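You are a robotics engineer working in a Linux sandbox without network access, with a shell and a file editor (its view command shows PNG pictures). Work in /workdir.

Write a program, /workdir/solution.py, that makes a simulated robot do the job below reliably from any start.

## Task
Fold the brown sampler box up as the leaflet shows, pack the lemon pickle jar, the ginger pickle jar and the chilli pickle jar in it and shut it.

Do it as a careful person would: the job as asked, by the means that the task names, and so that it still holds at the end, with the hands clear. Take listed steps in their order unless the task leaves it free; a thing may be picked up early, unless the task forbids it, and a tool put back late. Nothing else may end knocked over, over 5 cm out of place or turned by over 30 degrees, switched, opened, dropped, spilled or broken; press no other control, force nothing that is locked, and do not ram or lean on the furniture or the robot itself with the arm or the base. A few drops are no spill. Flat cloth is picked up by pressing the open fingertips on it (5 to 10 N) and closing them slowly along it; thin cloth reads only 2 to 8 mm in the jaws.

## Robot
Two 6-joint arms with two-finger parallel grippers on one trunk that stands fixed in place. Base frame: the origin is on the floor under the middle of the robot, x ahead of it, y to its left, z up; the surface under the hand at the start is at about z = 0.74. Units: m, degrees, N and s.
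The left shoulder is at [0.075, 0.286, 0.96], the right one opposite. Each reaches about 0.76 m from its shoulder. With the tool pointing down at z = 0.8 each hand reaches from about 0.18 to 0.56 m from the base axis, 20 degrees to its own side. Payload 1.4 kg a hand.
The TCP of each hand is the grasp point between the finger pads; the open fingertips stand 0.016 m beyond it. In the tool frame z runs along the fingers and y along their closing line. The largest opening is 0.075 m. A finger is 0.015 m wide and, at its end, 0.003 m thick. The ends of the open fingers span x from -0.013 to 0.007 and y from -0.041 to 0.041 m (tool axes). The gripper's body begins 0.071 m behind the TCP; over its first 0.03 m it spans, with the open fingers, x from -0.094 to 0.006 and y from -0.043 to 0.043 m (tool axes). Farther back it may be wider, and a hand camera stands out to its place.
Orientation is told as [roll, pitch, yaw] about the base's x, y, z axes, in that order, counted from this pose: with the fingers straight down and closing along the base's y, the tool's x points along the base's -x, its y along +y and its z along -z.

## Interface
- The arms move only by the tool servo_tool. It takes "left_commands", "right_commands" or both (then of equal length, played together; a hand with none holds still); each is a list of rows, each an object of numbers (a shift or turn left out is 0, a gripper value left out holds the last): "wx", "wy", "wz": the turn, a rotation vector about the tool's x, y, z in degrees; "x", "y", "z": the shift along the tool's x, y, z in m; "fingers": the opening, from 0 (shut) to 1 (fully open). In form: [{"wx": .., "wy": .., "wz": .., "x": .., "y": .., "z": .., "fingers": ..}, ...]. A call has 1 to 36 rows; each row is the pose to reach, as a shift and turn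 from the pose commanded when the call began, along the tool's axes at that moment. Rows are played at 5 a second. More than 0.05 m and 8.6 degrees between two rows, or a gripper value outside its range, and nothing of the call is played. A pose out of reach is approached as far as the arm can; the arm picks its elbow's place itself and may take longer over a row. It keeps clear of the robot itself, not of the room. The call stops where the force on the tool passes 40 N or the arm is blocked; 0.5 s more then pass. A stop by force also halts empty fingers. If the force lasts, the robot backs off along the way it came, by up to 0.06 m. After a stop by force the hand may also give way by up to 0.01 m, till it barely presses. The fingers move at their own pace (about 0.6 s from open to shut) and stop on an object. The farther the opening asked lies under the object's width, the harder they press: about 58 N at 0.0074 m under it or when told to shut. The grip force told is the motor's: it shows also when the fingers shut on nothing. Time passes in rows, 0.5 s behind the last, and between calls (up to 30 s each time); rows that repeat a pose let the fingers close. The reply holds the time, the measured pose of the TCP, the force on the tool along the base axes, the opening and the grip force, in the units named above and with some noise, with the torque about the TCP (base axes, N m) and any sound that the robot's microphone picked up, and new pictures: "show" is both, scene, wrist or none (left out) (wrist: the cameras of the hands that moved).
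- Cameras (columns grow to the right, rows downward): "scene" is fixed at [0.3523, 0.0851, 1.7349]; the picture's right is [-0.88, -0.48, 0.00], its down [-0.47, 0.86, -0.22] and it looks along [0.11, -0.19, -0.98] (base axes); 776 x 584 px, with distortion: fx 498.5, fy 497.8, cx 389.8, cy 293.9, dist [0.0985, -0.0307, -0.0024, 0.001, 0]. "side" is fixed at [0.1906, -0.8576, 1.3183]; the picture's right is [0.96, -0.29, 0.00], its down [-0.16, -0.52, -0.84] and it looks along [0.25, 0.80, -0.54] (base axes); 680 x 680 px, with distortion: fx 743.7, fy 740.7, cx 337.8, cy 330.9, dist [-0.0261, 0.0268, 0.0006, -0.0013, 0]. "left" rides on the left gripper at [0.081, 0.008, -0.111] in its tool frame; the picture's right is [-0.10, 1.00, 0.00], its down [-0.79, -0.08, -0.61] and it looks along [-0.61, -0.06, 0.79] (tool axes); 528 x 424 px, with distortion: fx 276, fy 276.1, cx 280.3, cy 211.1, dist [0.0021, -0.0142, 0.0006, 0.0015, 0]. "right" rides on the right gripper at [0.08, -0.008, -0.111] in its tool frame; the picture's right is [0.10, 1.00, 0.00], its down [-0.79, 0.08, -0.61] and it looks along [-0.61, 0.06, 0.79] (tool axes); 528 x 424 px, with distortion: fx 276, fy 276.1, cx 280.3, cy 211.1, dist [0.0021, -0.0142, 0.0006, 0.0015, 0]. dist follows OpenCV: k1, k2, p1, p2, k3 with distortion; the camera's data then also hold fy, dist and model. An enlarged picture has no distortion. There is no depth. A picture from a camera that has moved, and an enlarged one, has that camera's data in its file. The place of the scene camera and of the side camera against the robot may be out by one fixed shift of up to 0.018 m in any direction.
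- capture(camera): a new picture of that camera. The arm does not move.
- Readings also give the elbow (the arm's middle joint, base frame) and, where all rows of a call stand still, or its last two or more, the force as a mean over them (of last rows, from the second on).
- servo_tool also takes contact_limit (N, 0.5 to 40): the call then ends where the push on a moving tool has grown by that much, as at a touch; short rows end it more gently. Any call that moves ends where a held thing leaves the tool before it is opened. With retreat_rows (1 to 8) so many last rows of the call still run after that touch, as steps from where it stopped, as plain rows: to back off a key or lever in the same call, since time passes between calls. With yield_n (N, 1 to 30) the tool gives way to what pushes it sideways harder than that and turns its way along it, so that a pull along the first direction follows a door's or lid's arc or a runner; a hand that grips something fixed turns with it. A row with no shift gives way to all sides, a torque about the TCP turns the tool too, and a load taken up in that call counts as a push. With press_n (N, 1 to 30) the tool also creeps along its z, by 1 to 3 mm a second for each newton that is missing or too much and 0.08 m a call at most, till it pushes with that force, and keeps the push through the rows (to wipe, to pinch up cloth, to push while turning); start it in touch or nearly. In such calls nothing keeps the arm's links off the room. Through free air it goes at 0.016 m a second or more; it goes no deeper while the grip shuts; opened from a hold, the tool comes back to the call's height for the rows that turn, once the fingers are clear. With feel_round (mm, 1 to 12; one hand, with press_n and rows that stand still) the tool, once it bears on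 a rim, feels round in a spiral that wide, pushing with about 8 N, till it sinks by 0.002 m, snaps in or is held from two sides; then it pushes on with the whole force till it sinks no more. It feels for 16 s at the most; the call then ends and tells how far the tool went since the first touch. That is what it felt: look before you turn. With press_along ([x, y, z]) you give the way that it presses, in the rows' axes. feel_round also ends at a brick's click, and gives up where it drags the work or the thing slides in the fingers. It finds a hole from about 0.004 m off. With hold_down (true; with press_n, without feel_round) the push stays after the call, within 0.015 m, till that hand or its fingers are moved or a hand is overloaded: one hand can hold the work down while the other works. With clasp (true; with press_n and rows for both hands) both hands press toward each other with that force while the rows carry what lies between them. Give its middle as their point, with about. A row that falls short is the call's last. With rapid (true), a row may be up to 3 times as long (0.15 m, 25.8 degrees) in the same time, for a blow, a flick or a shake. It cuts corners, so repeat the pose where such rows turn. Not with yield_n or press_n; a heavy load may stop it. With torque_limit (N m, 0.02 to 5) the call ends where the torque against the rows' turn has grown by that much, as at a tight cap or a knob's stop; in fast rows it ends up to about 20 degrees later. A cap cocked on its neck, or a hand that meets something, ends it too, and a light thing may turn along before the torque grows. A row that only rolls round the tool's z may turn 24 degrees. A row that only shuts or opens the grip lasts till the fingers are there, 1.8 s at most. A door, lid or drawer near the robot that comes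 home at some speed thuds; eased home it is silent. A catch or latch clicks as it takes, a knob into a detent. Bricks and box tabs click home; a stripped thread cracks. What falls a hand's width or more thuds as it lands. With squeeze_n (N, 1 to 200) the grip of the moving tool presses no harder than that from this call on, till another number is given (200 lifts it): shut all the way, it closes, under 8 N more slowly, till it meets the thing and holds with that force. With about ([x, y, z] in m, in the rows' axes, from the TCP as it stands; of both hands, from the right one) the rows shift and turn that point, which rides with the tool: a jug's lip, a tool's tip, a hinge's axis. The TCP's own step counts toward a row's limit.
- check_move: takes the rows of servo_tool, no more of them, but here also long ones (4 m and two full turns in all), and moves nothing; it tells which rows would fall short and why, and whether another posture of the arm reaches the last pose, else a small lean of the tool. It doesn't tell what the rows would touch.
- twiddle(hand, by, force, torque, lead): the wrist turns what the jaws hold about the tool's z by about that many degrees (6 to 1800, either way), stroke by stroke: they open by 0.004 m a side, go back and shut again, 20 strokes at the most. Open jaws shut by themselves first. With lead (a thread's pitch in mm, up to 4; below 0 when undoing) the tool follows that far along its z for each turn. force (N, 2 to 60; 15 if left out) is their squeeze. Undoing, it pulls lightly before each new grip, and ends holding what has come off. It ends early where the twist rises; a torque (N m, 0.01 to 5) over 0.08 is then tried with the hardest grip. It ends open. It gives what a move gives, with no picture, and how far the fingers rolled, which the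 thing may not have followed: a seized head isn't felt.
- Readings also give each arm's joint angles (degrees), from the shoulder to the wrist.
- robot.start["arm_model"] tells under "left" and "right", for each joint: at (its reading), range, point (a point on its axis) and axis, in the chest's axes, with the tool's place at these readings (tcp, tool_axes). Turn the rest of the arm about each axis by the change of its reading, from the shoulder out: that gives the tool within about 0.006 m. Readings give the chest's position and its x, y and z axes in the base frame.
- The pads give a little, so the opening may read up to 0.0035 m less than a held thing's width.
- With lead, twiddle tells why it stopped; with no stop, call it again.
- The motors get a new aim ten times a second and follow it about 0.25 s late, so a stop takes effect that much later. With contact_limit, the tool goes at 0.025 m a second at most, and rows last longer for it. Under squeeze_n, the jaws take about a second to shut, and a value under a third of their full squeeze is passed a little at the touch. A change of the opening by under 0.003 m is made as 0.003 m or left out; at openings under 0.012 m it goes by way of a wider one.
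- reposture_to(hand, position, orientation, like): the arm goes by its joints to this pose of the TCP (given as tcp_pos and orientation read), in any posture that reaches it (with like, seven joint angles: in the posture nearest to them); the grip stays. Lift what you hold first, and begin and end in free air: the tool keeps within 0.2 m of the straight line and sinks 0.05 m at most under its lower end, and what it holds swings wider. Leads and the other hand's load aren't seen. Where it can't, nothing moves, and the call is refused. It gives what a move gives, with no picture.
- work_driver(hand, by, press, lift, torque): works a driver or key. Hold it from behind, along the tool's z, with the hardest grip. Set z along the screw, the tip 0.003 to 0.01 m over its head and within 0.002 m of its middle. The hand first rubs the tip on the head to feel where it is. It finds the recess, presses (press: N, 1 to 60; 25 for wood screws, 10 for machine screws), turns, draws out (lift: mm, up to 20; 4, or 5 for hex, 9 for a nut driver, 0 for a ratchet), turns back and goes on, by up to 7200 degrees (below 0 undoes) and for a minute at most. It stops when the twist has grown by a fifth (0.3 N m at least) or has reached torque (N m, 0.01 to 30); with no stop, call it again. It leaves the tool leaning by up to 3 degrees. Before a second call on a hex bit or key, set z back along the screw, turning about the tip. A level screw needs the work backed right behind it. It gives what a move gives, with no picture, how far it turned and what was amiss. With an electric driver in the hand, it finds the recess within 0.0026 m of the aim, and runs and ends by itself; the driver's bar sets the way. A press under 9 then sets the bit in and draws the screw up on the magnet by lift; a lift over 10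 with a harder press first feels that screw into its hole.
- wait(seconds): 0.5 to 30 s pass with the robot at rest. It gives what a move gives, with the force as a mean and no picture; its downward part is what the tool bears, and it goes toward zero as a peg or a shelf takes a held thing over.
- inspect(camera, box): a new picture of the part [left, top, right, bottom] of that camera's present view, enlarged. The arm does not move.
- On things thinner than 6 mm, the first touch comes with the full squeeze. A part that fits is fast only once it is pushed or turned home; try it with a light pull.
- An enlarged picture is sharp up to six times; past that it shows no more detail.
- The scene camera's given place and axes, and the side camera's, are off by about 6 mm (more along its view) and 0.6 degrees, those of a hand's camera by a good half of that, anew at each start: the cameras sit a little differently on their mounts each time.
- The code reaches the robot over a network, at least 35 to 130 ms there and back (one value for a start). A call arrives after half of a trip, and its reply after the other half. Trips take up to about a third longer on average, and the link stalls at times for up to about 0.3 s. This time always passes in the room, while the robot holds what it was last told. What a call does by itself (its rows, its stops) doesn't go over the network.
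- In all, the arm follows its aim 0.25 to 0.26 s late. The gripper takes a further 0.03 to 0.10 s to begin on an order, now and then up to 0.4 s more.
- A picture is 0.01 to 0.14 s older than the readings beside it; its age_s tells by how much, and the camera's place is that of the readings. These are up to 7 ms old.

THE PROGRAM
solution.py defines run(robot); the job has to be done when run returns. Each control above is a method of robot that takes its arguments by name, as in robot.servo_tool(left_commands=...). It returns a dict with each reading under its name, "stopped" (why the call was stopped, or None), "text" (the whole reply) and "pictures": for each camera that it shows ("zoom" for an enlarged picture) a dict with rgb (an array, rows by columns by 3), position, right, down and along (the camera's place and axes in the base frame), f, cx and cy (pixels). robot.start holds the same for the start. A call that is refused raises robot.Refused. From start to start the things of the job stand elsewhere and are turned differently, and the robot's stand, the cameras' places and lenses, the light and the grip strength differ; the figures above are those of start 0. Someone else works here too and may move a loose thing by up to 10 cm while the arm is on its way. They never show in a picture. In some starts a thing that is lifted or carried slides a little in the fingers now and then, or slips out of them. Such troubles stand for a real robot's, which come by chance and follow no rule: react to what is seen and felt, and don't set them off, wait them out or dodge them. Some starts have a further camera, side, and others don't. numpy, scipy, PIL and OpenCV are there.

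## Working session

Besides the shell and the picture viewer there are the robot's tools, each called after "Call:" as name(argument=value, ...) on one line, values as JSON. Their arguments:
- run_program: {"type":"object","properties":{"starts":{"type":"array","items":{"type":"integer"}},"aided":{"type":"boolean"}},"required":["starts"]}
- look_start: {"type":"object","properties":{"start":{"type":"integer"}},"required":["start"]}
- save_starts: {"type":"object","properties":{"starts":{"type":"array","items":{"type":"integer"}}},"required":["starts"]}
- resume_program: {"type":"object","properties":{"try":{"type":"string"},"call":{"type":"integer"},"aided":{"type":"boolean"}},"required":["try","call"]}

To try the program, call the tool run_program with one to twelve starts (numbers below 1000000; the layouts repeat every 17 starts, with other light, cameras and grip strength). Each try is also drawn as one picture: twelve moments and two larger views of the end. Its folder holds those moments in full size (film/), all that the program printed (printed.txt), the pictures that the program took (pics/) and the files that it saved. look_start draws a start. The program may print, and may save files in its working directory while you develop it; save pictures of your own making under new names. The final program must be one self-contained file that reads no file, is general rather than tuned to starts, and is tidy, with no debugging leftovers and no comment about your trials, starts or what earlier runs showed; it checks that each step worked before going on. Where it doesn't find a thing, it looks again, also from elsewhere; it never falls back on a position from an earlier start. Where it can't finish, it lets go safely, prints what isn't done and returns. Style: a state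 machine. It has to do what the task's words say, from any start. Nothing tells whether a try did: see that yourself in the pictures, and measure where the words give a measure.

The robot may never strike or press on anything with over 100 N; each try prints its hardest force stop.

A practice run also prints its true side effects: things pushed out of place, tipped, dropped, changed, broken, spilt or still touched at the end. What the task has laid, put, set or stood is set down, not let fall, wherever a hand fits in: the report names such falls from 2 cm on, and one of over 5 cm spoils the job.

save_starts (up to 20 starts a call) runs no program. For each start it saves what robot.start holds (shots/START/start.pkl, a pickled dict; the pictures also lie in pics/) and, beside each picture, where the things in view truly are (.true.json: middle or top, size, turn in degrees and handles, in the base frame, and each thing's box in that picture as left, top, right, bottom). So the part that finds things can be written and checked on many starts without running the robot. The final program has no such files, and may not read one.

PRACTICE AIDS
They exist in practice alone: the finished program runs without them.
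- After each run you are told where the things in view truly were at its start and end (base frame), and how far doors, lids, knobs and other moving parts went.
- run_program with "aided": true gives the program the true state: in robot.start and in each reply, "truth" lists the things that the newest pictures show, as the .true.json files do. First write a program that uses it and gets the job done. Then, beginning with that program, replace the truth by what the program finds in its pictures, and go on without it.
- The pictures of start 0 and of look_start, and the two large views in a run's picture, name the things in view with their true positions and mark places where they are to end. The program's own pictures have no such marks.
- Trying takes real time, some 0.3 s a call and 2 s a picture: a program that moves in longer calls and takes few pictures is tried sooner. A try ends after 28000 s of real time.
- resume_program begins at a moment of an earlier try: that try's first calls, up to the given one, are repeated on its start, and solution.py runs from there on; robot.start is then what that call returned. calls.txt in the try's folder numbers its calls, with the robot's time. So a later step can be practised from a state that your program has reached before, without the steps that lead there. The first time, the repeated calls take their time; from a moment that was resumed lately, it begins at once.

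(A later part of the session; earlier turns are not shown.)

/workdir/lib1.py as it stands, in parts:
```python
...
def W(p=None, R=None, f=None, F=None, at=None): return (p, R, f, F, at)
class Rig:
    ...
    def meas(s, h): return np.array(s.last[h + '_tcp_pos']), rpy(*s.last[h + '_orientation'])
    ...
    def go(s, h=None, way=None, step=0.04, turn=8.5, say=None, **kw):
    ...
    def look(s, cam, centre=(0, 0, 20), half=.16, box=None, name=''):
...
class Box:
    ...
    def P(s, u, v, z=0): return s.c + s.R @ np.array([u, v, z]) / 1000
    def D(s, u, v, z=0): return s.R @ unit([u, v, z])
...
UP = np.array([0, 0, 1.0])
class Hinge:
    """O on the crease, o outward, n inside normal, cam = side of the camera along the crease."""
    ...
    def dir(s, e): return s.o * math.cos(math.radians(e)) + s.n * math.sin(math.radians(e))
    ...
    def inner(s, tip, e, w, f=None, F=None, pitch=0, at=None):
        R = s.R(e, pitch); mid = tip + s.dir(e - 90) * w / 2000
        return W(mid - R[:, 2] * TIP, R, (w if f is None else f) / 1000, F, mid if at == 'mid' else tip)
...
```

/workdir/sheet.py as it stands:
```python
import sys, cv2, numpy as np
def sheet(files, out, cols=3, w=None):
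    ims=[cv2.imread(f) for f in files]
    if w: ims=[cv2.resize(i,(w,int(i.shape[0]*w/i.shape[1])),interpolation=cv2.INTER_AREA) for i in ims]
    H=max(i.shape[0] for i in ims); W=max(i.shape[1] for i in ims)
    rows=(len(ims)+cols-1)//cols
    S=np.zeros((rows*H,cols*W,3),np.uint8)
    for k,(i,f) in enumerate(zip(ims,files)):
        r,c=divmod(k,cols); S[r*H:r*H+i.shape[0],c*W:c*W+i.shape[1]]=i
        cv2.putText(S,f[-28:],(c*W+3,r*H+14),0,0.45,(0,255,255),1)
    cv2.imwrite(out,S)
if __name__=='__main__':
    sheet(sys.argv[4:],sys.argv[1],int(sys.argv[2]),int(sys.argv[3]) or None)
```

```bash
cd /workdir && cat prim.py && echo ------- && cat e12.py && echo ------- && cat e13.py && cat show.sh && ls runs | tail -5
```

```text
def tips(g, h, H):
    p, R = g.meas(h); y = R[:, 1] * np.sign(R[:, 1] @ H.o); m = p + R[:, 2] * TIP
    return m - y * g.width(h) / 2, m + y * g.width(h) / 2
def claw(g, h, H, L, top=145, P=28, S=24, stages=5, e=87.0, look=False):
    """H.O on the card's mid plane at the crease, L = flap width"""
    w = min(75, L + 24); a0 = L + 10 - w
    g.go(h, [H.inner(H.pt(a0, 25), e, w), H.inner(H.pt(a0, 6), e, w)])
    def press(a, e, w, n=P): return H.inner(H.pt(a, 0), e, w, F=-H.n * n, at='mid')
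    g.go(h, [H.inner(H.pt(a0, 1), e, w), press(a0, e, w, 10), press(a0, e, w, 20)], say='press')
    axis = np.cross(H.o, H.n)
    for i in range(6):
        F = g.force(h) @ H.n; cp = (g.torque(h) @ axis) / max(F, 5) * 1000
        print('   cp', round(cp), round(F), e)
        if -w * .25 < cp < w * .2: break
        e += 1.0 if cp > 0 else -1.0
        g.go(h, [press(a0, e, w, 20)])
    e -= 1
    g.go(h, [press(-12, e, L + 12, P * .8), press(-5, e, L + 4, P)], say='close')
    g.squeeze(h, S)
    for stage in range(stages):
        tip = tips(g, h, H)[0]; w = g.width(h) * 1000
        if w < 8: break
        g.go(h, [H.inner(tip, x, w, 0, F=-H.n * P) for x in [e + 2] + steps(e + 2, top, 6) + [top] * 3], say='lift')
        if look: g.look(h)
        if g.width(h) * 1000 < w - 10: return False
        e = 89; back = tip - H.o * .007
        g.go(h, [H.inner(tip, top, L + 8, F=-H.n * P * .5)] * 2 + [H.inner(tip + H.n * .005, top, L + 10)] + [H.inner(back + H.n * .007, x, L + 16) for x in steps(top, e)], say='back')
        if look: g.look(h)
        g.go(h, [H.inner(back, e, L + 14, F=-H.n * P * .5), H.inner(back, e, w + 5, F=-H.n * P)]); g.squeeze(h, S)
        if look: g.look(h)
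    return g.width(h) < .008
def bend(g, h, H, e, top, back, hold, pitch=0, r=15):
    g.go(h, [H.arc(e, 14, r=2), H.arc(e, 14, r=r, pitch=pitch), H.arc(e, 0, r=r, pitch=pitch), H.arc(e, 0, r=r, pitch=pitch)], squeeze_n=200, say='pinch')
    g.go(h, [H.arc(x, 0, r=r, pitch=pitch) for x in steps(e, top)], say='bend')
    if hold: g.robot.wait(seconds=hold)
    g.look(h, name='bent')
    g.go(h, [H.arc(x, 0, r=r, pitch=pitch) for x in steps(top, back)] + [H.arc(back, 30, r=r + 5, pitch=pitch), H.arc(back, 30, r=75, pitch=pitch)], say='back'); g.look(h, name='free')
def finger_cloud():
    pts = []
    for t in np.arange(0, 72, 2.0):
        y = 2.5 + .19 * t if t < 25 else 7.3 + .47 * (t - 25)
        for x, k in ((5, 1), (-7, 1), (-7 - t / 2, .7), (-7 - t, .4)): pts += [(x, y * k, -t), (x, -y * k, -t)]
    return np.array(pts) / 1000
FINGER = finger_cloud()
def pushing(H, e, R, r, s, span, L, M, f=0):
    """finger behind the flap at angle e; contact about r mm from the crease, tip s mm along H.x; flap reaches span along H.x"""
    d, m = H.dir(e), H.dir(e + 90); P = FINGER @ R.T
    pd, pm, pa = P @ d * 1000, P @ m * 1000, P @ H.x * 1000 + s
    rt = r
    for _ in range(3):
        ok = (pa > span[0]) & (pa < span[1]) & (pd + rt < L); ok[:2] = True
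        top = pm[ok].max(); wt = np.exp((pm[ok] - top) / 3); wt /= wt.sum(); rt = r - wt @ pd[ok]
    tip = H.O + (d * rt + H.x * s - m * (top + 1.5)) / 1000
    return W(tip - R[:, 2] * TIP, R, f, m * M / r * 1000 if M else None, tip + wt @ P[ok])
def tipW(tip, R, f=0, F=None): return W(np.asarray(tip) - R[:, 2] * TIP, R, f, F)
def up(g, h, z=.86):
    p, R = g.cmd[h]; return W([p[0], p[1], max(p[2], z)], R)
def land(g, h, tip, R, f=0, n=18):
    g.go(h, [tipW(tip + UP * z / 1000, R, f) for z in (16, 12, 9, 6, 3, 0, -2)])
    for i in range(3):
        if g.force(h)[2] > 8 or g.meas(h)[0][2] - g.cmd[h][0][2] > .003: break
        g.go(h, [W(g.cmd[h][0] - UP * .002), W(g.cmd[h][0] - UP * .004)])
    p, Rm = g.meas(h); tip = np.r_[tip[:2], (p + Rm[:, 2] * TIP)[2]]
    g.go(h, [tipW(tip, R, f, F=-UP * n)], say='land'); return tip
def hold(g, h, tip, R, n=18):
    g.go(h, [up(g, h), tipW(tip + UP * .11, R), tipW(tip + UP * .02, R)]); return land(g, h, tip, R, 0, n)
def margin(g, h, way): return round(min(g.kin[h].ik(w[0], w[1], g.q(h))[1] for w in way))
def ear(g, h, t, s, R, top=140, lean=8, r=38, e0=-22):
    B = g.B; ax = B.D(0, s * math.sin(math.radians(lean)), math.cos(math.radians(lean)))
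    H = Hinge(B.P(t * 83.2, s * 81.5, 1.5), B.D(t, 0), np.cross(B.D(1, 0), ax) * s, ax)
    way = [pushing(H, e, R, r, 24, (0, 48), 57, 0.1 * min(1, max(0, e) / 90)) for e in [e0] + steps(e0, top, 9)]
    print('ear margin', margin(g, h, way))
    g.go(h, [up(g, h), W(way[0][0] + UP * .04, R, 0), way[0]], say='by ear')
    g.go(h, way + [way[-1]] * 5, say='ear'); g.look('side', name='ear bent')
    back = [pushing(H, e, R, 38, 28, (0, 48), 57, 0) for e in steps(top, 70, 15)]
    g.go(h, back + [W(back[-1][0] + UP * .06, R)], say='off')
def yawR(az, pitch=0):
    """tool down, camera behind, facing azimuth az, pointing forward by pitch"""
    return rot(UP, az) @ rot([0, 1, 0], -pitch) @ DOWN
BASE = {'left': np.array([.06, .3, 0]), 'right': np.array([.06, -.3, 0])}
def radial(h, p): d = p - BASE[h]; return math.degrees(math.atan2(d[1], d[0]))
def refresh(g): g.see(g.robot.capture(camera='scene')['truth']); return g.B
def carry(g, h, c, u, lift=.003):
    B = g.B; p, R = g.cmd[h]; u0 = math.degrees(math.atan2(B.R[1, 0], B.R[0, 0])); way = [W(p + UP * lift, R)]
    for k in np.linspace(0, 1, 9)[1:]:
        Q = rot(UP, (u - u0) * k); way.append(W(B.c + (np.r_[c, .74] - B.c) * k + Q @ (p - B.c) + UP * lift, Q @ R))
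    g.go(h, way + [W(way[-1][0] - UP * lift, way[-1][1])], step=.02, turn=5, say='carry')
def off(g, h, to=None, R=None):
    p, R0 = g.cmd[h]; way = [W(p + UP * .02, R0), W([p[0], p[1], max(p[2] + .02, .85)], R0)]
    g.go(h, way + ([tipW(to, R0 if R is None else R)] if to is not None else []))
def chain(H, a, psi, r, out=1.5):
    return H.O + (H.dir(a) * 49.1 + H.dir(a + psi / 2) * 6.9 + H.dir(a + psi) * r + H.dir(a + psi - 90) * out) / 1000
-------
def main(robot):
    g=Rig(robot,0); B=g.B
    off(g,'left',B.P(200,0,100),yawR(-20,0))
    off(g,'right')
    h='right'; S=Hinge(B.P(-30,-81.5,1.5),B.D(0,-1),UP,B.D(-1,0)); pit=20; e=75
    g.go(h,[S.arc(e,40,r=90,pitch=pit),S.arc(e,40,r=20,pitch=pit),S.arc(e,0,r=20,pitch=pit),S.arc(e,0,r=20,pitch=pit)],say='pinch')
    p,R=g.cmd[h]; g.go(h,[W(p+UP*.028)],step=.01,say='lifted')
    H=Hinge(B.P(86.5,0,1.5),B.D(1,0),UP,B.D(0,1))
    g.go('left',[H.inner(B.P(230,0,50),45,0),H.inner(B.P(215,0,9),45,0),H.inner(B.P(175,0,7),45,0)],say='under'); g.look('left')
    g.go(h,[W(p+UP*.014),W(p,R),S.arc(88,0,r=20,pitch=pit),S.arc(88,0,r=20,pitch=pit,F=-UP*15)],step=.01,say='down'); g.look('left')
    def at(a,psi,e,w=0,r=33,f=None): return H.inner(chain(H,a,psi,r,3),e,w,f)
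    g.go('left',[at(a,a*.25,45+a*.15) for a in steps(5,45)],say='45'); g.look('left')
    g.go('left',[at(a,a*.25,45+a*.15) for a in steps(45,90)],say='90'); g.look('left')
    g.go('left',[at(90,s,60,min(65,(s-22)*1.2)) for s in steps(22,90)],say='psi90'); g.look('left'); g.look('side',(60,0,20))
    g.go('left',[at(90,90+45*k,60+25*k,65-28*k) for k in np.linspace(0,1,8)],say='psi135'); g.look('left'); g.tell('right')
    g.go('left',[at(90,135+40*k,85+5*k,37-24*k) for k in np.linspace(0,1,8)],say='psi175'); g.look('left')
    g.go('left',[W(f=0)]*3,say='shut'); g.look('left')
-------
def main(robot):
    g=Rig(robot,0); B=g.B
    H=Hinge(B.P(86.5,0,1.5),B.D(1,0),UP,B.D(0,1))
    def at(u,z,w,e=90,f=None): return H.inner(B.P(u,0,z),e,w,f)
    g.go('left',[at(46,46,56,60),at(48,40,50,60),at(51,34,45,60),at(54,29,40,60)],say='a'); g.look('left')
    g.go('left',[at(57,26,36,60),at(60,24,33,60)],say='slip'); g.look('left')
    def A(z,w,e,f,u=87): return H.inner(B.P(u,0,z)-H.dir(e-90)*w/1000,e,w,f)
    for f in (27,24,21,18):
        g.go('left',[A(10,27,57,f)]*2,say='sq'); g.look('left')
    for e,w in ((65,22),(73,18),(81,14),(88,10)):
        g.go('left',[A(12,w,e,w-6)]*2,say='up'); g.look('left')
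    g.go('left',[A(12,10,90,0)]*2,say='shut'); g.look('left')
    g.go('left',[at(70,18,25)]*3,say='ease'); g.look('left'); g.look('side',(60,0,20),half=.1)
#!/bin/bash
# show.sh prefix cols width
cd /workdir; d=${4:-$(ls -d runs/* | tail -1)}; rm -f v/a.png; ls $d/${1:-a}*.png >/dev/null 2>&1 && python3 sheet.py v/a.png ${2:-4} ${3:-480} $d/${1:-a}*.png; cat $d/log.txt
037_start0
038_start0
039_start0
040_start0
041_start0
```

```bash
cd /workdir && ./show.sh a 4 480 && ls start0/pics v | head -60 && ls runs/041_start0 runs/041_start0/film && cat runs/041_start0/printed.txt | tail -30
```

```text
resumed 0.0008 /workdir/runs/031_start0/rec.pkl
a       t334.4 l tip(69 4 32) z(-0.53 0.03 -0.85) F(6 1 13) T(0.0 -0.1 -0.0) w41.3 g8
  >> 0  Lbe=82 Lfe=94 Lside=88 Lwing=1 Rbe=74 Rfe=112 Rside=90 front=91 inner=24 top=76 box 388 -96 741 83 0
slip    t335.8 l tip(71 4 31) z(-0.54 0.03 -0.84) F(8 -3 18) T(-0.1 -0.1 -0.2) w35.3 g17
  >> 1  Lfe=93 Rfe=109 Rside=92 inner=43 top=67
   ! stopped in row 2 (left hand): the held thing left the tool
sq      t338.2 l tip(76 4 25) z(-0.56 0.02 -0.83) F(4 -1 10) T(-0.1 -0.1 -0.1) w25.7 g5
  >> 2  Rfe=90 Rside=88 inner=70 top=74
   ! stopped in row 2 (left hand): the held thing left the tool
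sq      t341.0 l tip(76 4 24) z(-0.56 0.02 -0.83) F(4 2 9) T(-0.1 -0.2 -0.0) w24.8 g7
  >> 3  Lfe=89 front=88 inner=68 top=79 box 389 -99 742 84 0
sq      t342.4 l tip(78 4 24) z(-0.56 0.03 -0.83) F(4 3 10) T(-0.1 -0.5 -0.2) w24.1 g25
  >> 4  inner=69
sq      t344.4 l tip(78 3 24) z(-0.55 0.03 -0.83) F(4 3 11) T(-0.1 -0.7 -0.2) w23.1 g34
  >> 5  inner=72 top=81
up      t346.1 l tip(79 4 24) z(-0.43 0.03 -0.90) F(3 3 11) T(-0.2 -0.4 -0.1) w19.1 g21
  >> 6  inner=75 top=84
up      t347.8 l tip(81 5 25) z(-0.30 0.03 -0.95) F(4 2 16) T(-0.2 -0.3 -0.1) w15.8 g28
  >> 7  Lside=89 inner=78 top=86
up      t349.0 l tip(82 6 26) z(-0.18 0.04 -0.98) F(8 1 19) T(-0.1 0.5 -0.0) w14.5 g59
  >> 8  
up      t350.2 l tip(82 6 28) z(-0.07 0.03 -1.00) F(6 0 21) T(-0.1 0.7 -0.0) w14.2 g58
  >> 9  inner=79
shut    t351.5 l tip(82 7 27) z(-0.04 0.03 -1.00) F(6 -0 22) T(-0.0 0.8 0.0) w14.2 g58
  >> 10  inner=80 top=85
ease    t352.9 l tip(81 3 20) z(-0.02 0.01 -1.00) F(3 3 3) T(0.1 0.0 -0.0) w25.4 g1
  >> 11  inner=74 top=81 box 390 -97 742 84 0
  >> 12  
start0/pics:
000_left.json
000_left.png
000_right.json
000_right.png
000_scene.json
000_scene.png
000_side.json
000_side.png

v:
a.png
b.png
c.png
runs/041_start0:
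a00.png
a01.png
a02.png
a03.png
a04.png
a05.png
a06.png
a07.png
a08.png
a09.png
a10.png
a11.png
a12.png
calls.txt
film
film.png
log.txt
pics
printed.txt
rec.pkl
solution.py

runs/041_start0/film:
00_328s.png
01_328s.png
02_333s.png
03_333s.png
04_333s.png
05_333s.png
06_351s.png
07_351s.png
08_351s.png
09_351s.png
10_353s.png
11_353s.png
```

View /workdir/start0/pics/000_side.png

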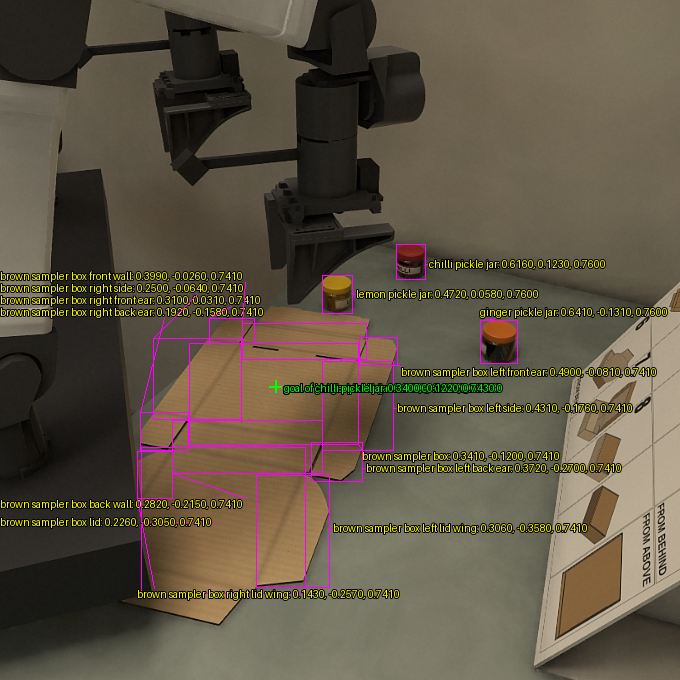

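View /workdir/start0/pics/000_scene.png

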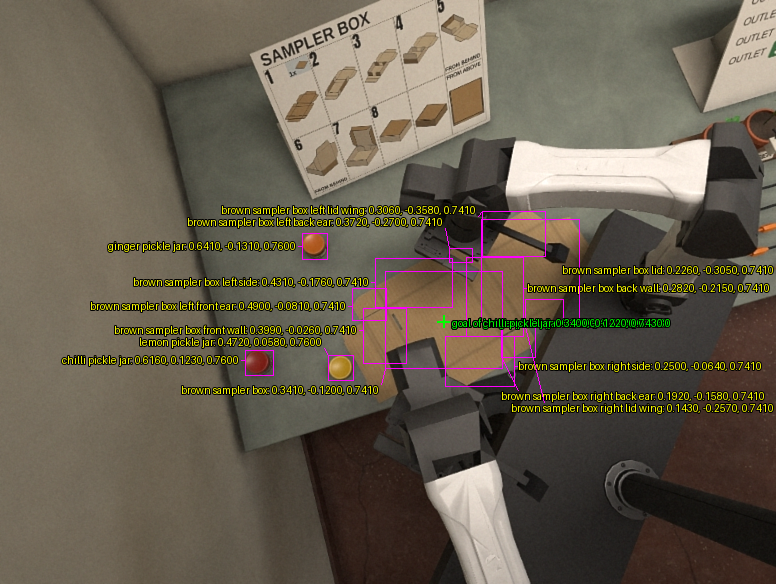

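View /workdir/v/a.png

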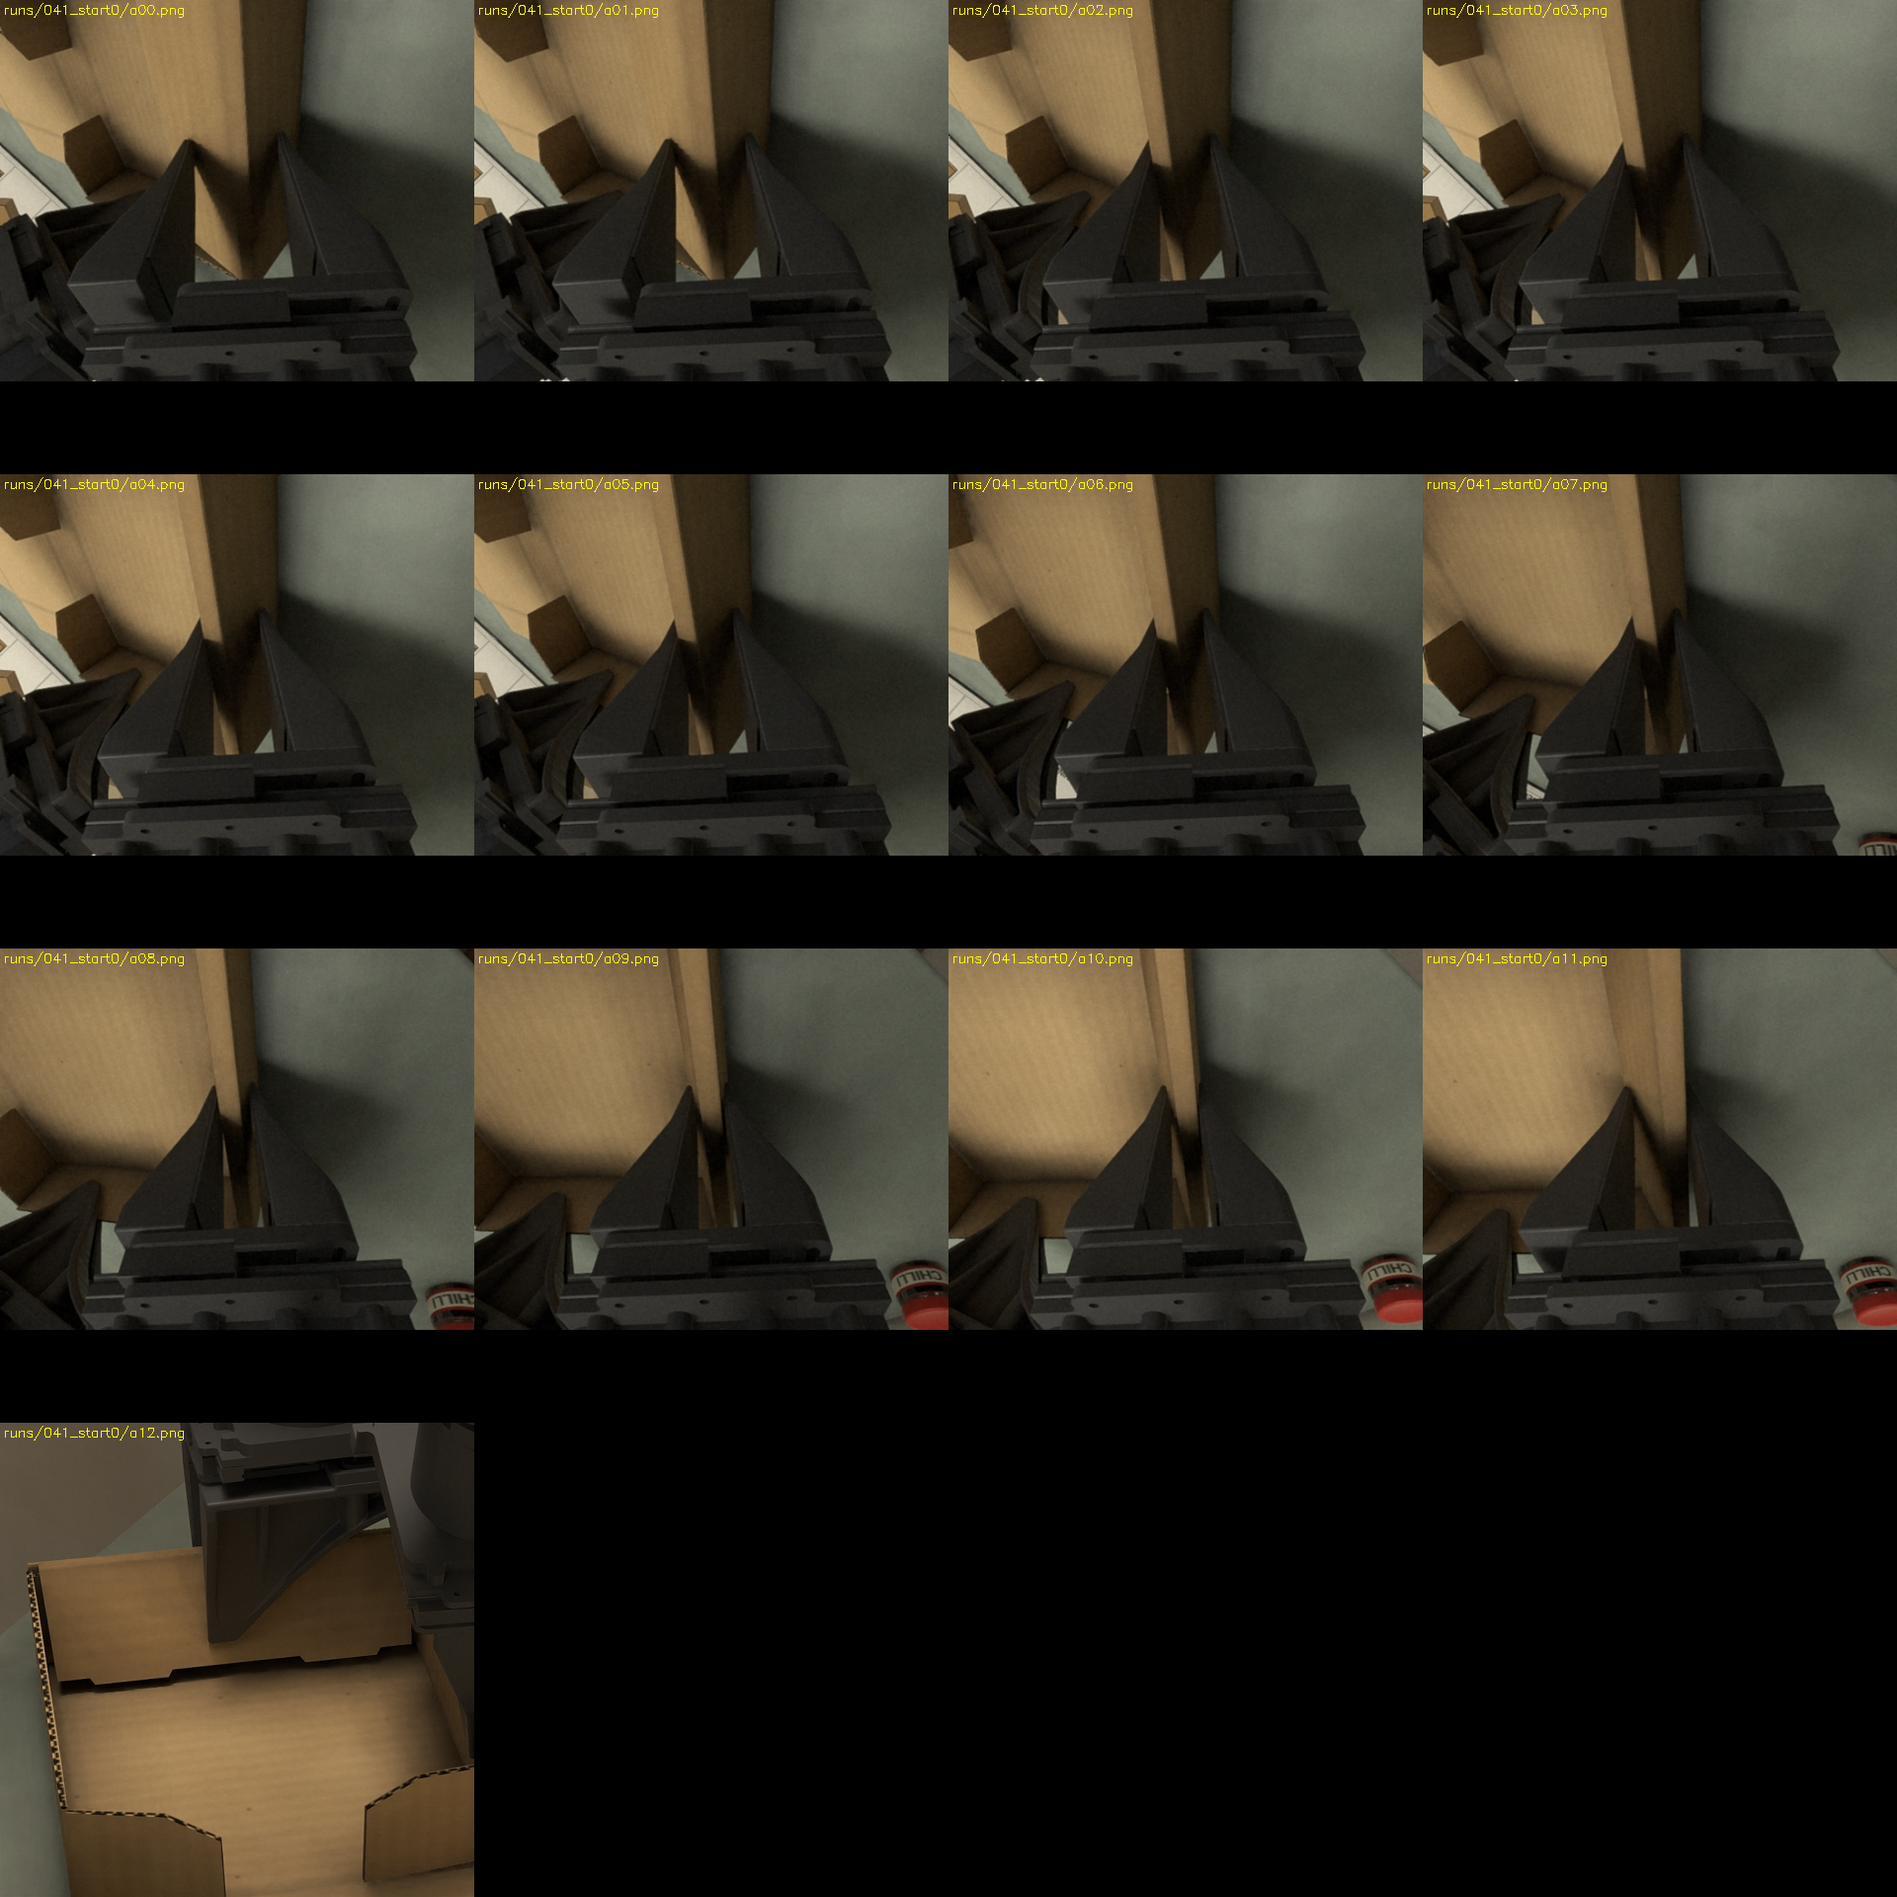

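```bash
cd /workdir && cat shots/0/pics/*scene.true.json | head -c 5000; ls shots/0 shots/0/pics
```

```text
{"time_s": 0.0, "things": [{"name": "brown sampler box", "centre": [0.341, -0.12, 0.741], "size": [0.163, 0.173, 0.003], "yaw": 148.0, "tilt": 0, "foot_top_z": [0.74, 0.743], "box": [385, 271, 502, 368]}, {"name": "lemon pickle jar", "centre": [0.472, 0.058, 0.76], "size": [0.044, 0.044, 0.04], "yaw": 74.0, "tilt": 0, "foot_top_z": [0.74, 0.78], "box": [328, 355, 353, 380]}, {"name": "brown sampler box inside", "top": [0.34, -0.122, 0.743], "size": [0.136, 0.136], "yaw": 148.0}, {"name": "ginger pickle jar", "centre": [0.641, -0.131, 0.76], "size": [0.044, 0.044, 0.04], "yaw": -167.0, "tilt": 0, "foot_top_z": [0.74, 0.78], "box": [302, 233, 327, 259]}, {"name": "chilli pickle jar", "centre": [0.616, 0.123, 0.76], "size": [0.044, 0.044, 0.04], "yaw": -70.0, "tilt": 0, "foot_top_z": [0.74, 0.78], "box": [245, 350, 273, 375]}, {"name": "brown sampler box back wall", "centre": [0.282, -0.215, 0.741], "moves": "turns", "axis": [-0.85, 0.53, 0.0], "pivot": [0.295, -0.194, 0.741], "now": -0.0, "shut_open": [90.0, 0.0], "box": [466, 257, 523, 336]}, {"name": "brown sampler box left back ear", "centre": [0.372, -0.27, 0.741], "handles": [[0.353, -0.283, 0.741]], "moves": "turns", "axis": [-0.85, 0.53, 0.0], "pivot": [0.387, -0.247, 0.741], "now": 0.0, "shut_open": [90.0, 0.0], "box": [449, 248, 472, 262]}, {"name": "brown sampler box left side", "centre": [0.431, -0.176, 0.741], "moves": "turns", "axis": [-0.53, -0.85, 0.0], "pivot": [0.41, -0.163, 0.741], "now": 0.0, "shut_open": [90.0, 0.0], "box": [375, 258, 452, 307]}, {"name": "brown sampler box lid", "centre": [0.226, -0.305, 0.741], "moves": "turns", "axis": [-0.85, 0.53, 0.0], "pivot": [0.269, -0.235, 0.741], "now":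 0.0, "shut_open": [90.0, 0.0], "box": [481, 219, 579, 322]}, {"name": "brown sampler box right back ear", "centre": [0.192, -0.158, 0.741], "handles": [[0.185, -0.178, 0.741]], "moves": "turns", "axis": [-0.85, 0.53, 0.0], "pivot": [0.206, -0.135, 0.741], "now": 0.0, "shut_open": [90.0, 0.0], "box": [501, 325, 535, 357]}, {"name": "brown sampler box left lid wing", "centre": [0.306, -0.358, 0.741], "handles": [[0.312, -0.375, 0.741]], "moves": "turns", "axis": [-0.53, -0.85, 0.0], "pivot": [0.291, -0.346, 0.741], "now": 0.0, "shut_open": [90.0, 0.0], "box": [482, 211, 545, 256]}, {"name": "brown sampler box right front ear", "centre": [0.31, 0.031, 0.741], "handles": [[0.326, 0.048, 0.741]], "moves": "turns", "axis": [0.85, -0.53, 0.0], "pivot": [0.294, 0.007, 0.741], "now": -0.0, "shut_open": [90.0, 0.0]}, {"name": "brown sampler box right side", "centre": [0.25, -0.064, 0.741], "moves": "turns", "axis": [0.53, 0.85, 0.0], "pivot": [0.271, -0.077, 0.741], "now": 0.0, "shut_open": [90.0, 0.0], "box": [445, 336, 514, 386]}, {"name": "brown sampler box front wall", "centre": [0.399, -0.026, 0.741], "moves": "turns", "axis": [0.85, -0.53, 0.0], "pivot": [0.386, -0.047, 0.741], "now": -0.0, "shut_open": [90.0, 0.0], "box": [363, 308, 406, 363]}, {"name": "brown sampler box left front ear", "centre": [0.49, -0.081, 0.741], "handles": [[0.494, -0.056, 0.741]], "moves": "turns", "axis": [0.85, -0.53, 0.0], "pivot": [0.475, -0.106, 0.741], "now": -0.0, "shut_open": [90.0, 0.0], "box": [352, 288, 386, 320]}, {"name": "brown sampler box right lid wing", "centre": [0.143, -0.257, 0.741], "handles": [[0.125, -0.259, 0.741]], "moves": "turns", "axis": [0.53, 0.85, 0.0], "pivot": [0.16, -0.264, 0.741], "now": 0.0, "shut_open": [90.0, 0.0], "box": [525, 299, 563, 327]}]}shots/0:
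pics
start.pkl

shots/0/pics:
000_left.json
000_left.png
000_left.true.json
000_right.json
000_right.png
000_right.true.json
000_scene.json
000_scene.png
000_scene.true.json
000_side.json
000_side.png
000_side.true.json
```

```bash
cd /workdir && tail -8 runs/041_start0/calls.txt | cut -c1-150 && cat > e14.py <<'EOF'
def main(robot):
    g=Rig(robot,0); B=g.B
    H=Hinge(B.P(86.5,0,1.5),B.D(1,0),UP,B.D(0,1))
    def A(z,w,e,f,u=90): return H.inner(B.P(u,0,z)-H.dir(e-90)*w/1000,e,w,f)
    g.go('left',[A(20,30,90,30),A(15,33,90,33),A(10,35,90,35),A(8,35,90,35)],say='low'); g.look('left')
    for w in (30,26,22,19,16,13,10,7):
        g.go('left',[A(8,w+1,90,w)]*2,say='sq'); g.look('left')
    for w in (12,):
        g.go('left',[A(8,w,90,w)]*2,say='ease'); g.look('left')
    g.go('left',[A(8,20,90,20)]*2,say='open'); g.look('left'); g.look('side',(60,0,20),half=.1)
EOF
cat lib1.py prim.py e14.py > solution.py
```

```text
188 349.1 s inspect
189 350.2 s servo_tool
190 350.4 s inspect
191 351.5 s servo_tool
192 351.6 s inspect
193 352.9 s servo_tool
194 353.1 s inspect
195 353.2 s inspect
```

Call:
resume_program(try="041_start0", call=193, aided=true)

```text
start 0: the program ran to its end; ended at 355 s after 2 calls; force stops 0; side effects: sampler front is still touched; sampler inner is still touched; sampler left side is still touched; picture: runs/042_start0/film.png
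truly, at the start (base frame, m): brown sampler box middle [0.341, -0.12, 0.741], turned 148.0 degrees; lemon pickle jar middle [0.472, 0.058, 0.76], turned 74.0 degrees; brown sampler box inside top [0.34, -0.122, 0.743], turned 148.0 degrees; ginger pickle jar middle [0.641, -0.131, 0.76], turned -167.0 degrees; chilli pickle jar middle [0.616, 0.123, 0.76], turned -70.0 degrees; brown sampler box back wall middle [0.282, -0.215, 0.741], turned to -0.0 degrees (shut 90.0, open 0.0); brown sampler box left back ear middle [0.372, -0.27, 0.741], turned to 0.0 degrees (shut 90.0, open 0.0); brown sampler box left side middle [0.431, -0.176, 0.741], turned to 0.0 degrees (shut 90.0, open 0.0); brown sampler box lid middle [0.226, -0.305, 0.741], turned to 0.0 degrees (shut 90.0, open 0.0); brown sampler box right back ear middle [0.192, -0.158, 0.741], turned to 0.0 degrees (shut 90.0, open 0.0); brown sampler box left lid wing middle [0.306, -0.358, 0.741], turned to 0.0 degrees (shut 90.0, open 0.0); brown sampler box right front ear middle [0.31, 0.031, 0.741], turned to -0.0 degrees (shut 90.0, open 0.0); brown sampler box right side middle [0.25, -0.064, 0.741], turned to 0.0 degrees (shut 90.0, open 0.0); brown sampler box front wall middle [0.399, -0.026, 0.741], turned to -0.0 degrees (shut 90.0, open 0.0); brown sampler box left front ear middle [0.49, -0.081, 0.741], turned to -0.0 degrees (shut 90.0, open 0.0); brown sampler box right lid wing middle [0.143, -0.257, 0.741], turned to 0.0 degrees (shut 90.0, open 0.0)
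truly, at the end (base frame, m): brown sampler box middle [0.39, -0.097, 0.742], turned 174.0 degrees; lemon pickle jar middle [0.521, 0.19, 0.76], turned 89.0 degrees; brown sampler box inside top [0.39, -0.099, 0.743], turned 174.0 degrees; ginger pickle jar middle [0.641, -0.131, 0.76], turned -167.0 degrees; chilli pickle jar middle [0.616, 0.123, 0.76], turned -70.0 degrees; brown sampler box inner wall middle [0.398, -0.029, 0.772], turned to 71.1 degrees (shut 90.0, open 0.0); brown sampler box front wall middle [0.4, -0.011, 0.766], turned to 88.2 degrees (shut 90.0, open 0.0); brown sampler box wall top middle [0.4, -0.013, 0.791], turned to 78.5 degrees (shut 90.0, open 0.0); brown sampler box left side middle [0.472, -0.107, 0.766], turned to 88.3 degrees (shut 90.0, open 0.0); brown sampler box right front ear middle [0.347, -0.009, 0.767], turned to 89.8 degrees (shut 90.0, open 0.0); brown sampler box left back ear middle [0.435, -0.19, 0.767], turned to 82.3 degrees (shut 90.0, open 0.0); brown sampler box left front ear middle [0.452, -0.02, 0.767], turned to 89.5 degrees (shut 90.0, open 0.0); brown sampler box right side middle [0.309, -0.088, 0.766], turned to 88.1 degrees (shut 90.0, open 0.0); brown sampler box back wall middle [0.378, -0.208, 0.742], turned to -0.1 degrees (shut 90.0, open 0.0); brown sampler box right back ear middle [0.325, -0.181, 0.767], turned to 73.6 degrees (shut 90.0, open 0.0); brown sampler box left lid wing middle [0.461, -0.327, 0.742], turned to 1.2 degrees (shut 90.0, open 0.0)
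truly, parts that move: brown sampler box back wall turns from 90 (shut) to 0 (open) degrees: -0 at the start, -0.7 to 0.1 on the way, -0.1 at the end; brown sampler box left back ear turns from 90 (shut) to 0 (open) degrees: 0 at the start, 0 to 82.3 on the way, 82.3 at the end; brown sampler box left side turns from 90 (shut) to 0 (open) degrees: 0 at the start, 0 to 88.7 on the way, 88.3 at the end; brown sampler box lid turns from 90 (shut) to 0 (open) degrees: 0 at the start, 0 to 0 on the way, 0 at the end; brown sampler box right back ear turns from 90 (shut) to 0 (open) degrees: 0 at the start, 0 to 73.7 on the way, 73.6 at the end; brown sampler box left lid wing turns from 90 (shut) to 0 (open) degrees: 0 at the start, 0 to 1.3 on the way, 1.2 at the end; brown sampler box right front ear turns from 90 (shut) to 0 (open) degrees: -0 at the start, -0 to 111.6 on the way, 89.8 at the end; brown sampler box right side turns from 90 (shut) to 0 (open) degrees: 0 at the start, 0 to 91.7 on the way, 88.1 at the end
```

```bash
cd /workdir && ./show.sh a 4 400
```

```text
resumed 0.0003 /workdir/runs/041_start0/rec.pkl
   ! left hand OOR: row 3 (row 3: the arm would meet the other arm; short by 0.006 m and 0.0 degrees)
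low     t354.9 l tip(74 1 16) z(0.00 0.00 -1.00) F(-5 -8 1) T(0.0 0.0 -0.1) w33.0 g1
MOVE FELL SHORT
```

```bash
cd /workdir && cat > e14.py <<'EOF'
def main(robot):
    g=Rig(robot,0); B=g.B
    H=Hinge(B.P(86.5,0,1.5),B.D(1,0),UP,B.D(0,1))
    p,R=g.meas('right')
    g.go('right',[W(p,R,.02)]*2+[W(p-R[:,2]*.06,R),W(p-R[:,2]*.06+B.D(-1,0)*.08+UP*.03,R)],say='off'); g.look('left')
    def A(z,w,e,f,u=90): return H.inner(B.P(u,0,z)-H.dir(e-90)*w/1000,e,w,f)
    g.go('left',[A(20,30,90,30),A(15,33,90,33),A(10,35,90,35),A(8,35,90,35)],say='low'); g.look('left')
    for w in (30,26,22,19,16,13,10,7):
        g.go('left',[A(8,w+1,90,w)]*2,say='sq'); g.look('left')
    for w in (12,):
        g.go('left',[A(8,w,90,w)]*2,say='ease'); g.look('left')
    g.go('left',[A(8,20,90,20)]*2,say='open'); g.look('left'); g.look('side',(60,0,20),half=.1)
EOF
cat lib1.py prim.py e14.py > solution.py
```

```text
(no output)
```

Call:
resume_program(try="041_start0", call=193, aided=true)

```text
start 0: the program ran to its end; ended at 355 s after 2 calls; force stops 0; side effects: sampler front is still touched; sampler inner is still touched; picture: runs/043_start0/film.png
truly, at the start (base frame, m): brown sampler box middle [0.341, -0.12, 0.741], turned 148.0 degrees; lemon pickle jar middle [0.472, 0.058, 0.76], turned 74.0 degrees; brown sampler box inside top [0.34, -0.122, 0.743], turned 148.0 degrees; ginger pickle jar middle [0.641, -0.131, 0.76], turned -167.0 degrees; chilli pickle jar middle [0.616, 0.123, 0.76], turned -70.0 degrees; brown sampler box back wall middle [0.282, -0.215, 0.741], turned to -0.0 degrees (shut 90.0, open 0.0); brown sampler box left back ear middle [0.372, -0.27, 0.741], turned to 0.0 degrees (shut 90.0, open 0.0); brown sampler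 box left side middle [0.431, -0.176, 0.741], turned to 0.0 degrees (shut 90.0, open 0.0); brown sampler box lid middle [0.226, -0.305, 0.741], turned to 0.0 degrees (shut 90.0, open 0.0); brown sampler box right back ear middle [0.192, -0.158, 0.741], turned to 0.0 degrees (shut 90.0, open 0.0); brown sampler box left lid wing middle [0.306, -0.358, 0.741], turned to 0.0 degrees (shut 90.0, open 0.0); brown sampler box right front ear middle [0.31, 0.031, 0.741], turned to -0.0 degrees (shut 90.0, open 0.0); brown sampler box right side middle [0.25, -0.064, 0.741], turned to 0.0 degrees (shut 90.0, open 0.0); brown sampler box front wall middle [0.399, -0.026, 0.741], turned to -0.0 degrees (shut 90.0, open 0.0); brown sampler box left front ear middle [0.49, -0.081, 0.741], turned to -0.0 degrees (shut 90.0, open 0.0); brown sampler box right lid wing middle [0.143, -0.257, 0.741], turned to 0.0 degrees (shut 90.0, open 0.0)
truly, at the end (base frame, m): brown sampler box middle [0.391, -0.097, 0.741], turned 174.0 degrees; lemon pickle jar middle [0.521, 0.19, 0.76], turned 89.0 degrees; brown sampler box inside top [0.39, -0.099, 0.743], turned 174.0 degrees; ginger pickle jar middle [0.641, -0.131, 0.76], turned -167.0 degrees; chilli pickle jar middle [0.616, 0.123, 0.76], turned -70.0 degrees; brown sampler box inner wall middle [0.398, -0.027, 0.77], turned to 73.7 degrees (shut 90.0, open 0.0); brown sampler box front wall middle [0.4, -0.01, 0.766], turned to 88.1 degrees (shut 90.0, open 0.0); brown sampler box wall top middle [0.4, -0.013, 0.791], turned to 81.1 degrees (shut 90.0, open 0.0); brown sampler box left side middle [0.472, -0.106, 0.766], turned to 88.4 degrees (shut 90.0, open 0.0); brown sampler box right front ear middle [0.347, -0.008, 0.767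], turned to 89.5 degrees (shut 90.0, open 0.0); brown sampler box left front ear middle [0.452, -0.02, 0.767], turned to 89.5 degrees (shut 90.0, open 0.0); brown sampler box left back ear middle [0.435, -0.19, 0.767], turned to 82.3 degrees (shut 90.0, open 0.0); brown sampler box right side middle [0.309, -0.088, 0.766], turned to 88.4 degrees (shut 90.0, open 0.0); brown sampler box back wall middle [0.378, -0.208, 0.741], turned to 0.0 degrees (shut 90.0, open 0.0); brown sampler box right back ear middle [0.325, -0.181, 0.767], turned to 73.6 degrees (shut 90.0, open 0.0); brown sampler box left lid wing middle [0.461, -0.327, 0.742], turned to 1.2 degrees (shut 90.0, open 0.0)
truly, parts that move: brown sampler box back wall turns from 90 (shut) to 0 (open) degrees: -0 at the start, -0 to -0 on the way, 0 at the end; brown sampler box left back ear turns from 90 (shut) to 0 (open) degrees: 0 at the start, 0 to 82.3 on the way, 82.3 at the end; brown sampler box left side turns from 90 (shut) to 0 (open) degrees: 0 at the start, 0 to 88.4 on the way, 88.4 at the end; brown sampler box lid turns from 90 (shut) to 0 (open) degrees: 0 at the start, 0 to 0 on the way, 0 at the end; brown sampler box right back ear turns from 90 (shut) to 0 (open) degrees: 0 at the start, 0 to 73.6 on the way, 73.6 at the end; brown sampler box left lid wing turns from 90 (shut) to 0 (open) degrees: 0 at the start, 0 to 1.2 on the way, 1.2 at the end; brown sampler box right front ear turns from 90 (shut) to 0 (open) degrees: -0 at the start, -0 to 89.5 on the way, 89.5 at the end; brown sampler box right side turns from 90 (shut) to 0 (open) degrees: 0 at the start, 0 to 88.4 on the way, 88.4 at the end
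```

```bash
cd /workdir && ./show.sh a 4 400
```

```text
resumed 0.0003 /workdir/runs/041_start0/rec.pkl
   ! right hand OOR: row 1 (row 1: the arm would meet the other arm; short by 0.007 m and 2.0 degrees)
off     t354.5 r tip(-30 -88 28) z(0.33 -0.01 -0.94) F(-2 5 0) T(0.0 -0.0 -0.0) w20.1 g0
MOVE FELL SHORT
```

```bash
cd /workdir && cat > e14.py <<'EOF'
def main(robot):
    g=Rig(robot,0); B=g.B
    H=Hinge(B.P(86.5,0,1.5),B.D(1,0),UP,B.D(0,1))
    def A(z,w,e,f,u=90): return H.inner(B.P(u,0,z)-H.dir(e-90)*w/1000,e,w,f)
    g.allow=True
    g.go('left',[A(20,26,78,26,92)]*2,say='lean')
    p,R=g.meas('right'); p=p+B.D(-1,0)*.004
    g.go('right',[W(p,R,.02)]*2+[W(p-R[:,2]*.06,R),W(p-R[:,2]*.06+B.D(-1,0)*.08+UP*.03,R)],say='off'); g.look('left')
    g.allow=False
    g.go('left',[A(20,30,90,30),A(15,33,90,33),A(10,35,90,35),A(8,35,90,35)],say='low'); g.look('left')
    for w in (30,26,22,19,16,13,10,7):
        g.go('left',[A(8,w+1,90,w)]*2,say='sq'); g.look('left')
    for w in (12,):
        g.go('left',[A(8,w,90,w)]*2,say='ease'); g.look('left')
    g.go('left',[A(8,20,90,20)]*2,say='open'); g.look('left'); g.look('side',(60,0,20),half=.1)
EOF
cat lib1.py prim.py e14.py > solution.py
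```

```text
(no output)
```

Call:
resume_program(try="041_start0", call=193, aided=true)

```text
start 0: the program ran to its end; ended at 374 s after 29 calls; force stops 0; side effects: sampler front is still touched; sampler inner is still touched; picture: runs/044_start0/film.png
truly, at the start (base frame, m): brown sampler box middle [0.341, -0.12, 0.741], turned 148.0 degrees; lemon pickle jar middle [0.472, 0.058, 0.76], turned 74.0 degrees; brown sampler box inside top [0.34, -0.122, 0.743], turned 148.0 degrees; ginger pickle jar middle [0.641, -0.131, 0.76], turned -167.0 degrees; chilli pickle jar middle [0.616, 0.123, 0.76], turned -70.0 degrees; brown sampler box back wall middle [0.282, -0.215, 0.741], turned to -0.0 degrees (shut 90.0, open 0.0); brown sampler box left back ear middle [0.372, -0.27, 0.741], turned to 0.0 degrees (shut 90.0, open 0.0); brown sampler box left side middle [0.431, -0.176, 0.741], turned to 0.0 degrees (shut 90.0, open 0.0); brown sampler box lid middle [0.226, -0.305, 0.741], turned to 0.0 degrees (shut 90.0, open 0.0); brown sampler box right back ear middle [0.192, -0.158, 0.741], turned to 0.0 degrees (shut 90.0, open 0.0); brown sampler box left lid wing middle [0.306, -0.358, 0.741], turned to 0.0 degrees (shut 90.0, open 0.0); brown sampler box right front ear middle [0.31, 0.031, 0.741], turned to -0.0 degrees (shut 90.0, open 0.0); brown sampler box right side middle [0.25, -0.064, 0.741], turned to 0.0 degrees (shut 90.0, open 0.0); brown sampler box front wall middle [0.399, -0.026, 0.741], turned to -0.0 degrees (shut 90.0, open 0.0); brown sampler box left front ear middle [0.49, -0.081, 0.741], turned to -0.0 degrees (shut 90.0, open 0.0); brown sampler box right lid wing middle [0.143, -0.257, 0.741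], turned to 0.0 degrees (shut 90.0, open 0.0)
truly, at the end (base frame, m): brown sampler box middle [0.396, -0.097, 0.741], turned 175.0 degrees; lemon pickle jar middle [0.521, 0.19, 0.76], turned 89.0 degrees; brown sampler box inside top [0.396, -0.098, 0.743], turned 175.0 degrees; ginger pickle jar middle [0.641, -0.131, 0.76], turned -167.0 degrees; chilli pickle jar middle [0.616, 0.123, 0.76], turned -70.0 degrees; brown sampler box inner wall middle [0.402, -0.022, 0.77], turned to 98.0 degrees (shut 90.0, open 0.0); brown sampler box front wall middle [0.403, -0.01, 0.766], turned to 88.8 degrees (shut 90.0, open 0.0); brown sampler box wall top middle [0.403, -0.012, 0.792], turned to 68.5 degrees (shut 90.0, open 0.0); brown sampler box right front ear middle [0.35, -0.009, 0.767], turned to 89.5 degrees (shut 90.0, open 0.0); brown sampler box left front ear middle [0.456, -0.018, 0.767], turned to 89.5 degrees (shut 90.0, open 0.0); brown sampler box right side middle [0.314, -0.09, 0.766], turned to 87.9 degrees (shut 90.0, open 0.0); brown sampler box left side middle [0.479, -0.103, 0.766], turned to 88.0 degrees (shut 90.0, open 0.0); brown sampler box left back ear middle [0.444, -0.188, 0.767], turned to 81.8 degrees (shut 90.0, open 0.0); brown sampler box left lid wing middle [0.475, -0.324, 0.742], turned to 1.2 degrees (shut 90.0, open 0.0); brown sampler box back wall middle [0.388, -0.207, 0.741], turned to 0.0 degrees (shut 90.0, open 0.0); brown sampler box lid middle [0.379, -0.313, 0.741], turned to -0.0 degrees (shut 90.0, open 0.0)
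truly, parts that move: brown sampler box back wall turns from 90 (shut) to 0 (open) degrees: -0 at the start, -1.1 to 0.7 on the way, 0 at the end; brown sampler box left back ear turns from 90 (shut) to 0 (open) degrees: 0 at the start, 0 to 82.3 on the way, 81.8 at the end; brown sampler box left side turns from 90 (shut) to 0 (open) degrees: 0 at the start, 0 to 88.4 on the way, 88 at the end; brown sampler box lid turns from 90 (shut) to 0 (open) degrees: 0 at the start, -0.5 to 0.4 on the way, -0 at the end; brown sampler box right back ear turns from 90 (shut) to 0 (open) degrees: 0 at the start, 0 to 73.6 on the way, 73.5 at the end; brown sampler box left lid wing turns from 90 (shut) to 0 (open) degrees: 0 at the start, 0 to 1.2 on the way, 1.2 at the end; brown sampler box right front ear turns from 90 (shut) to 0 (open) degrees: -0 at the start, -0 to 89.9 on the way, 89.5 at the end; brown sampler box right side turns from 90 (shut) to 0 (open) degrees: 0 at the start, 0 to 88.4 on the way, 87.9 at the end
```

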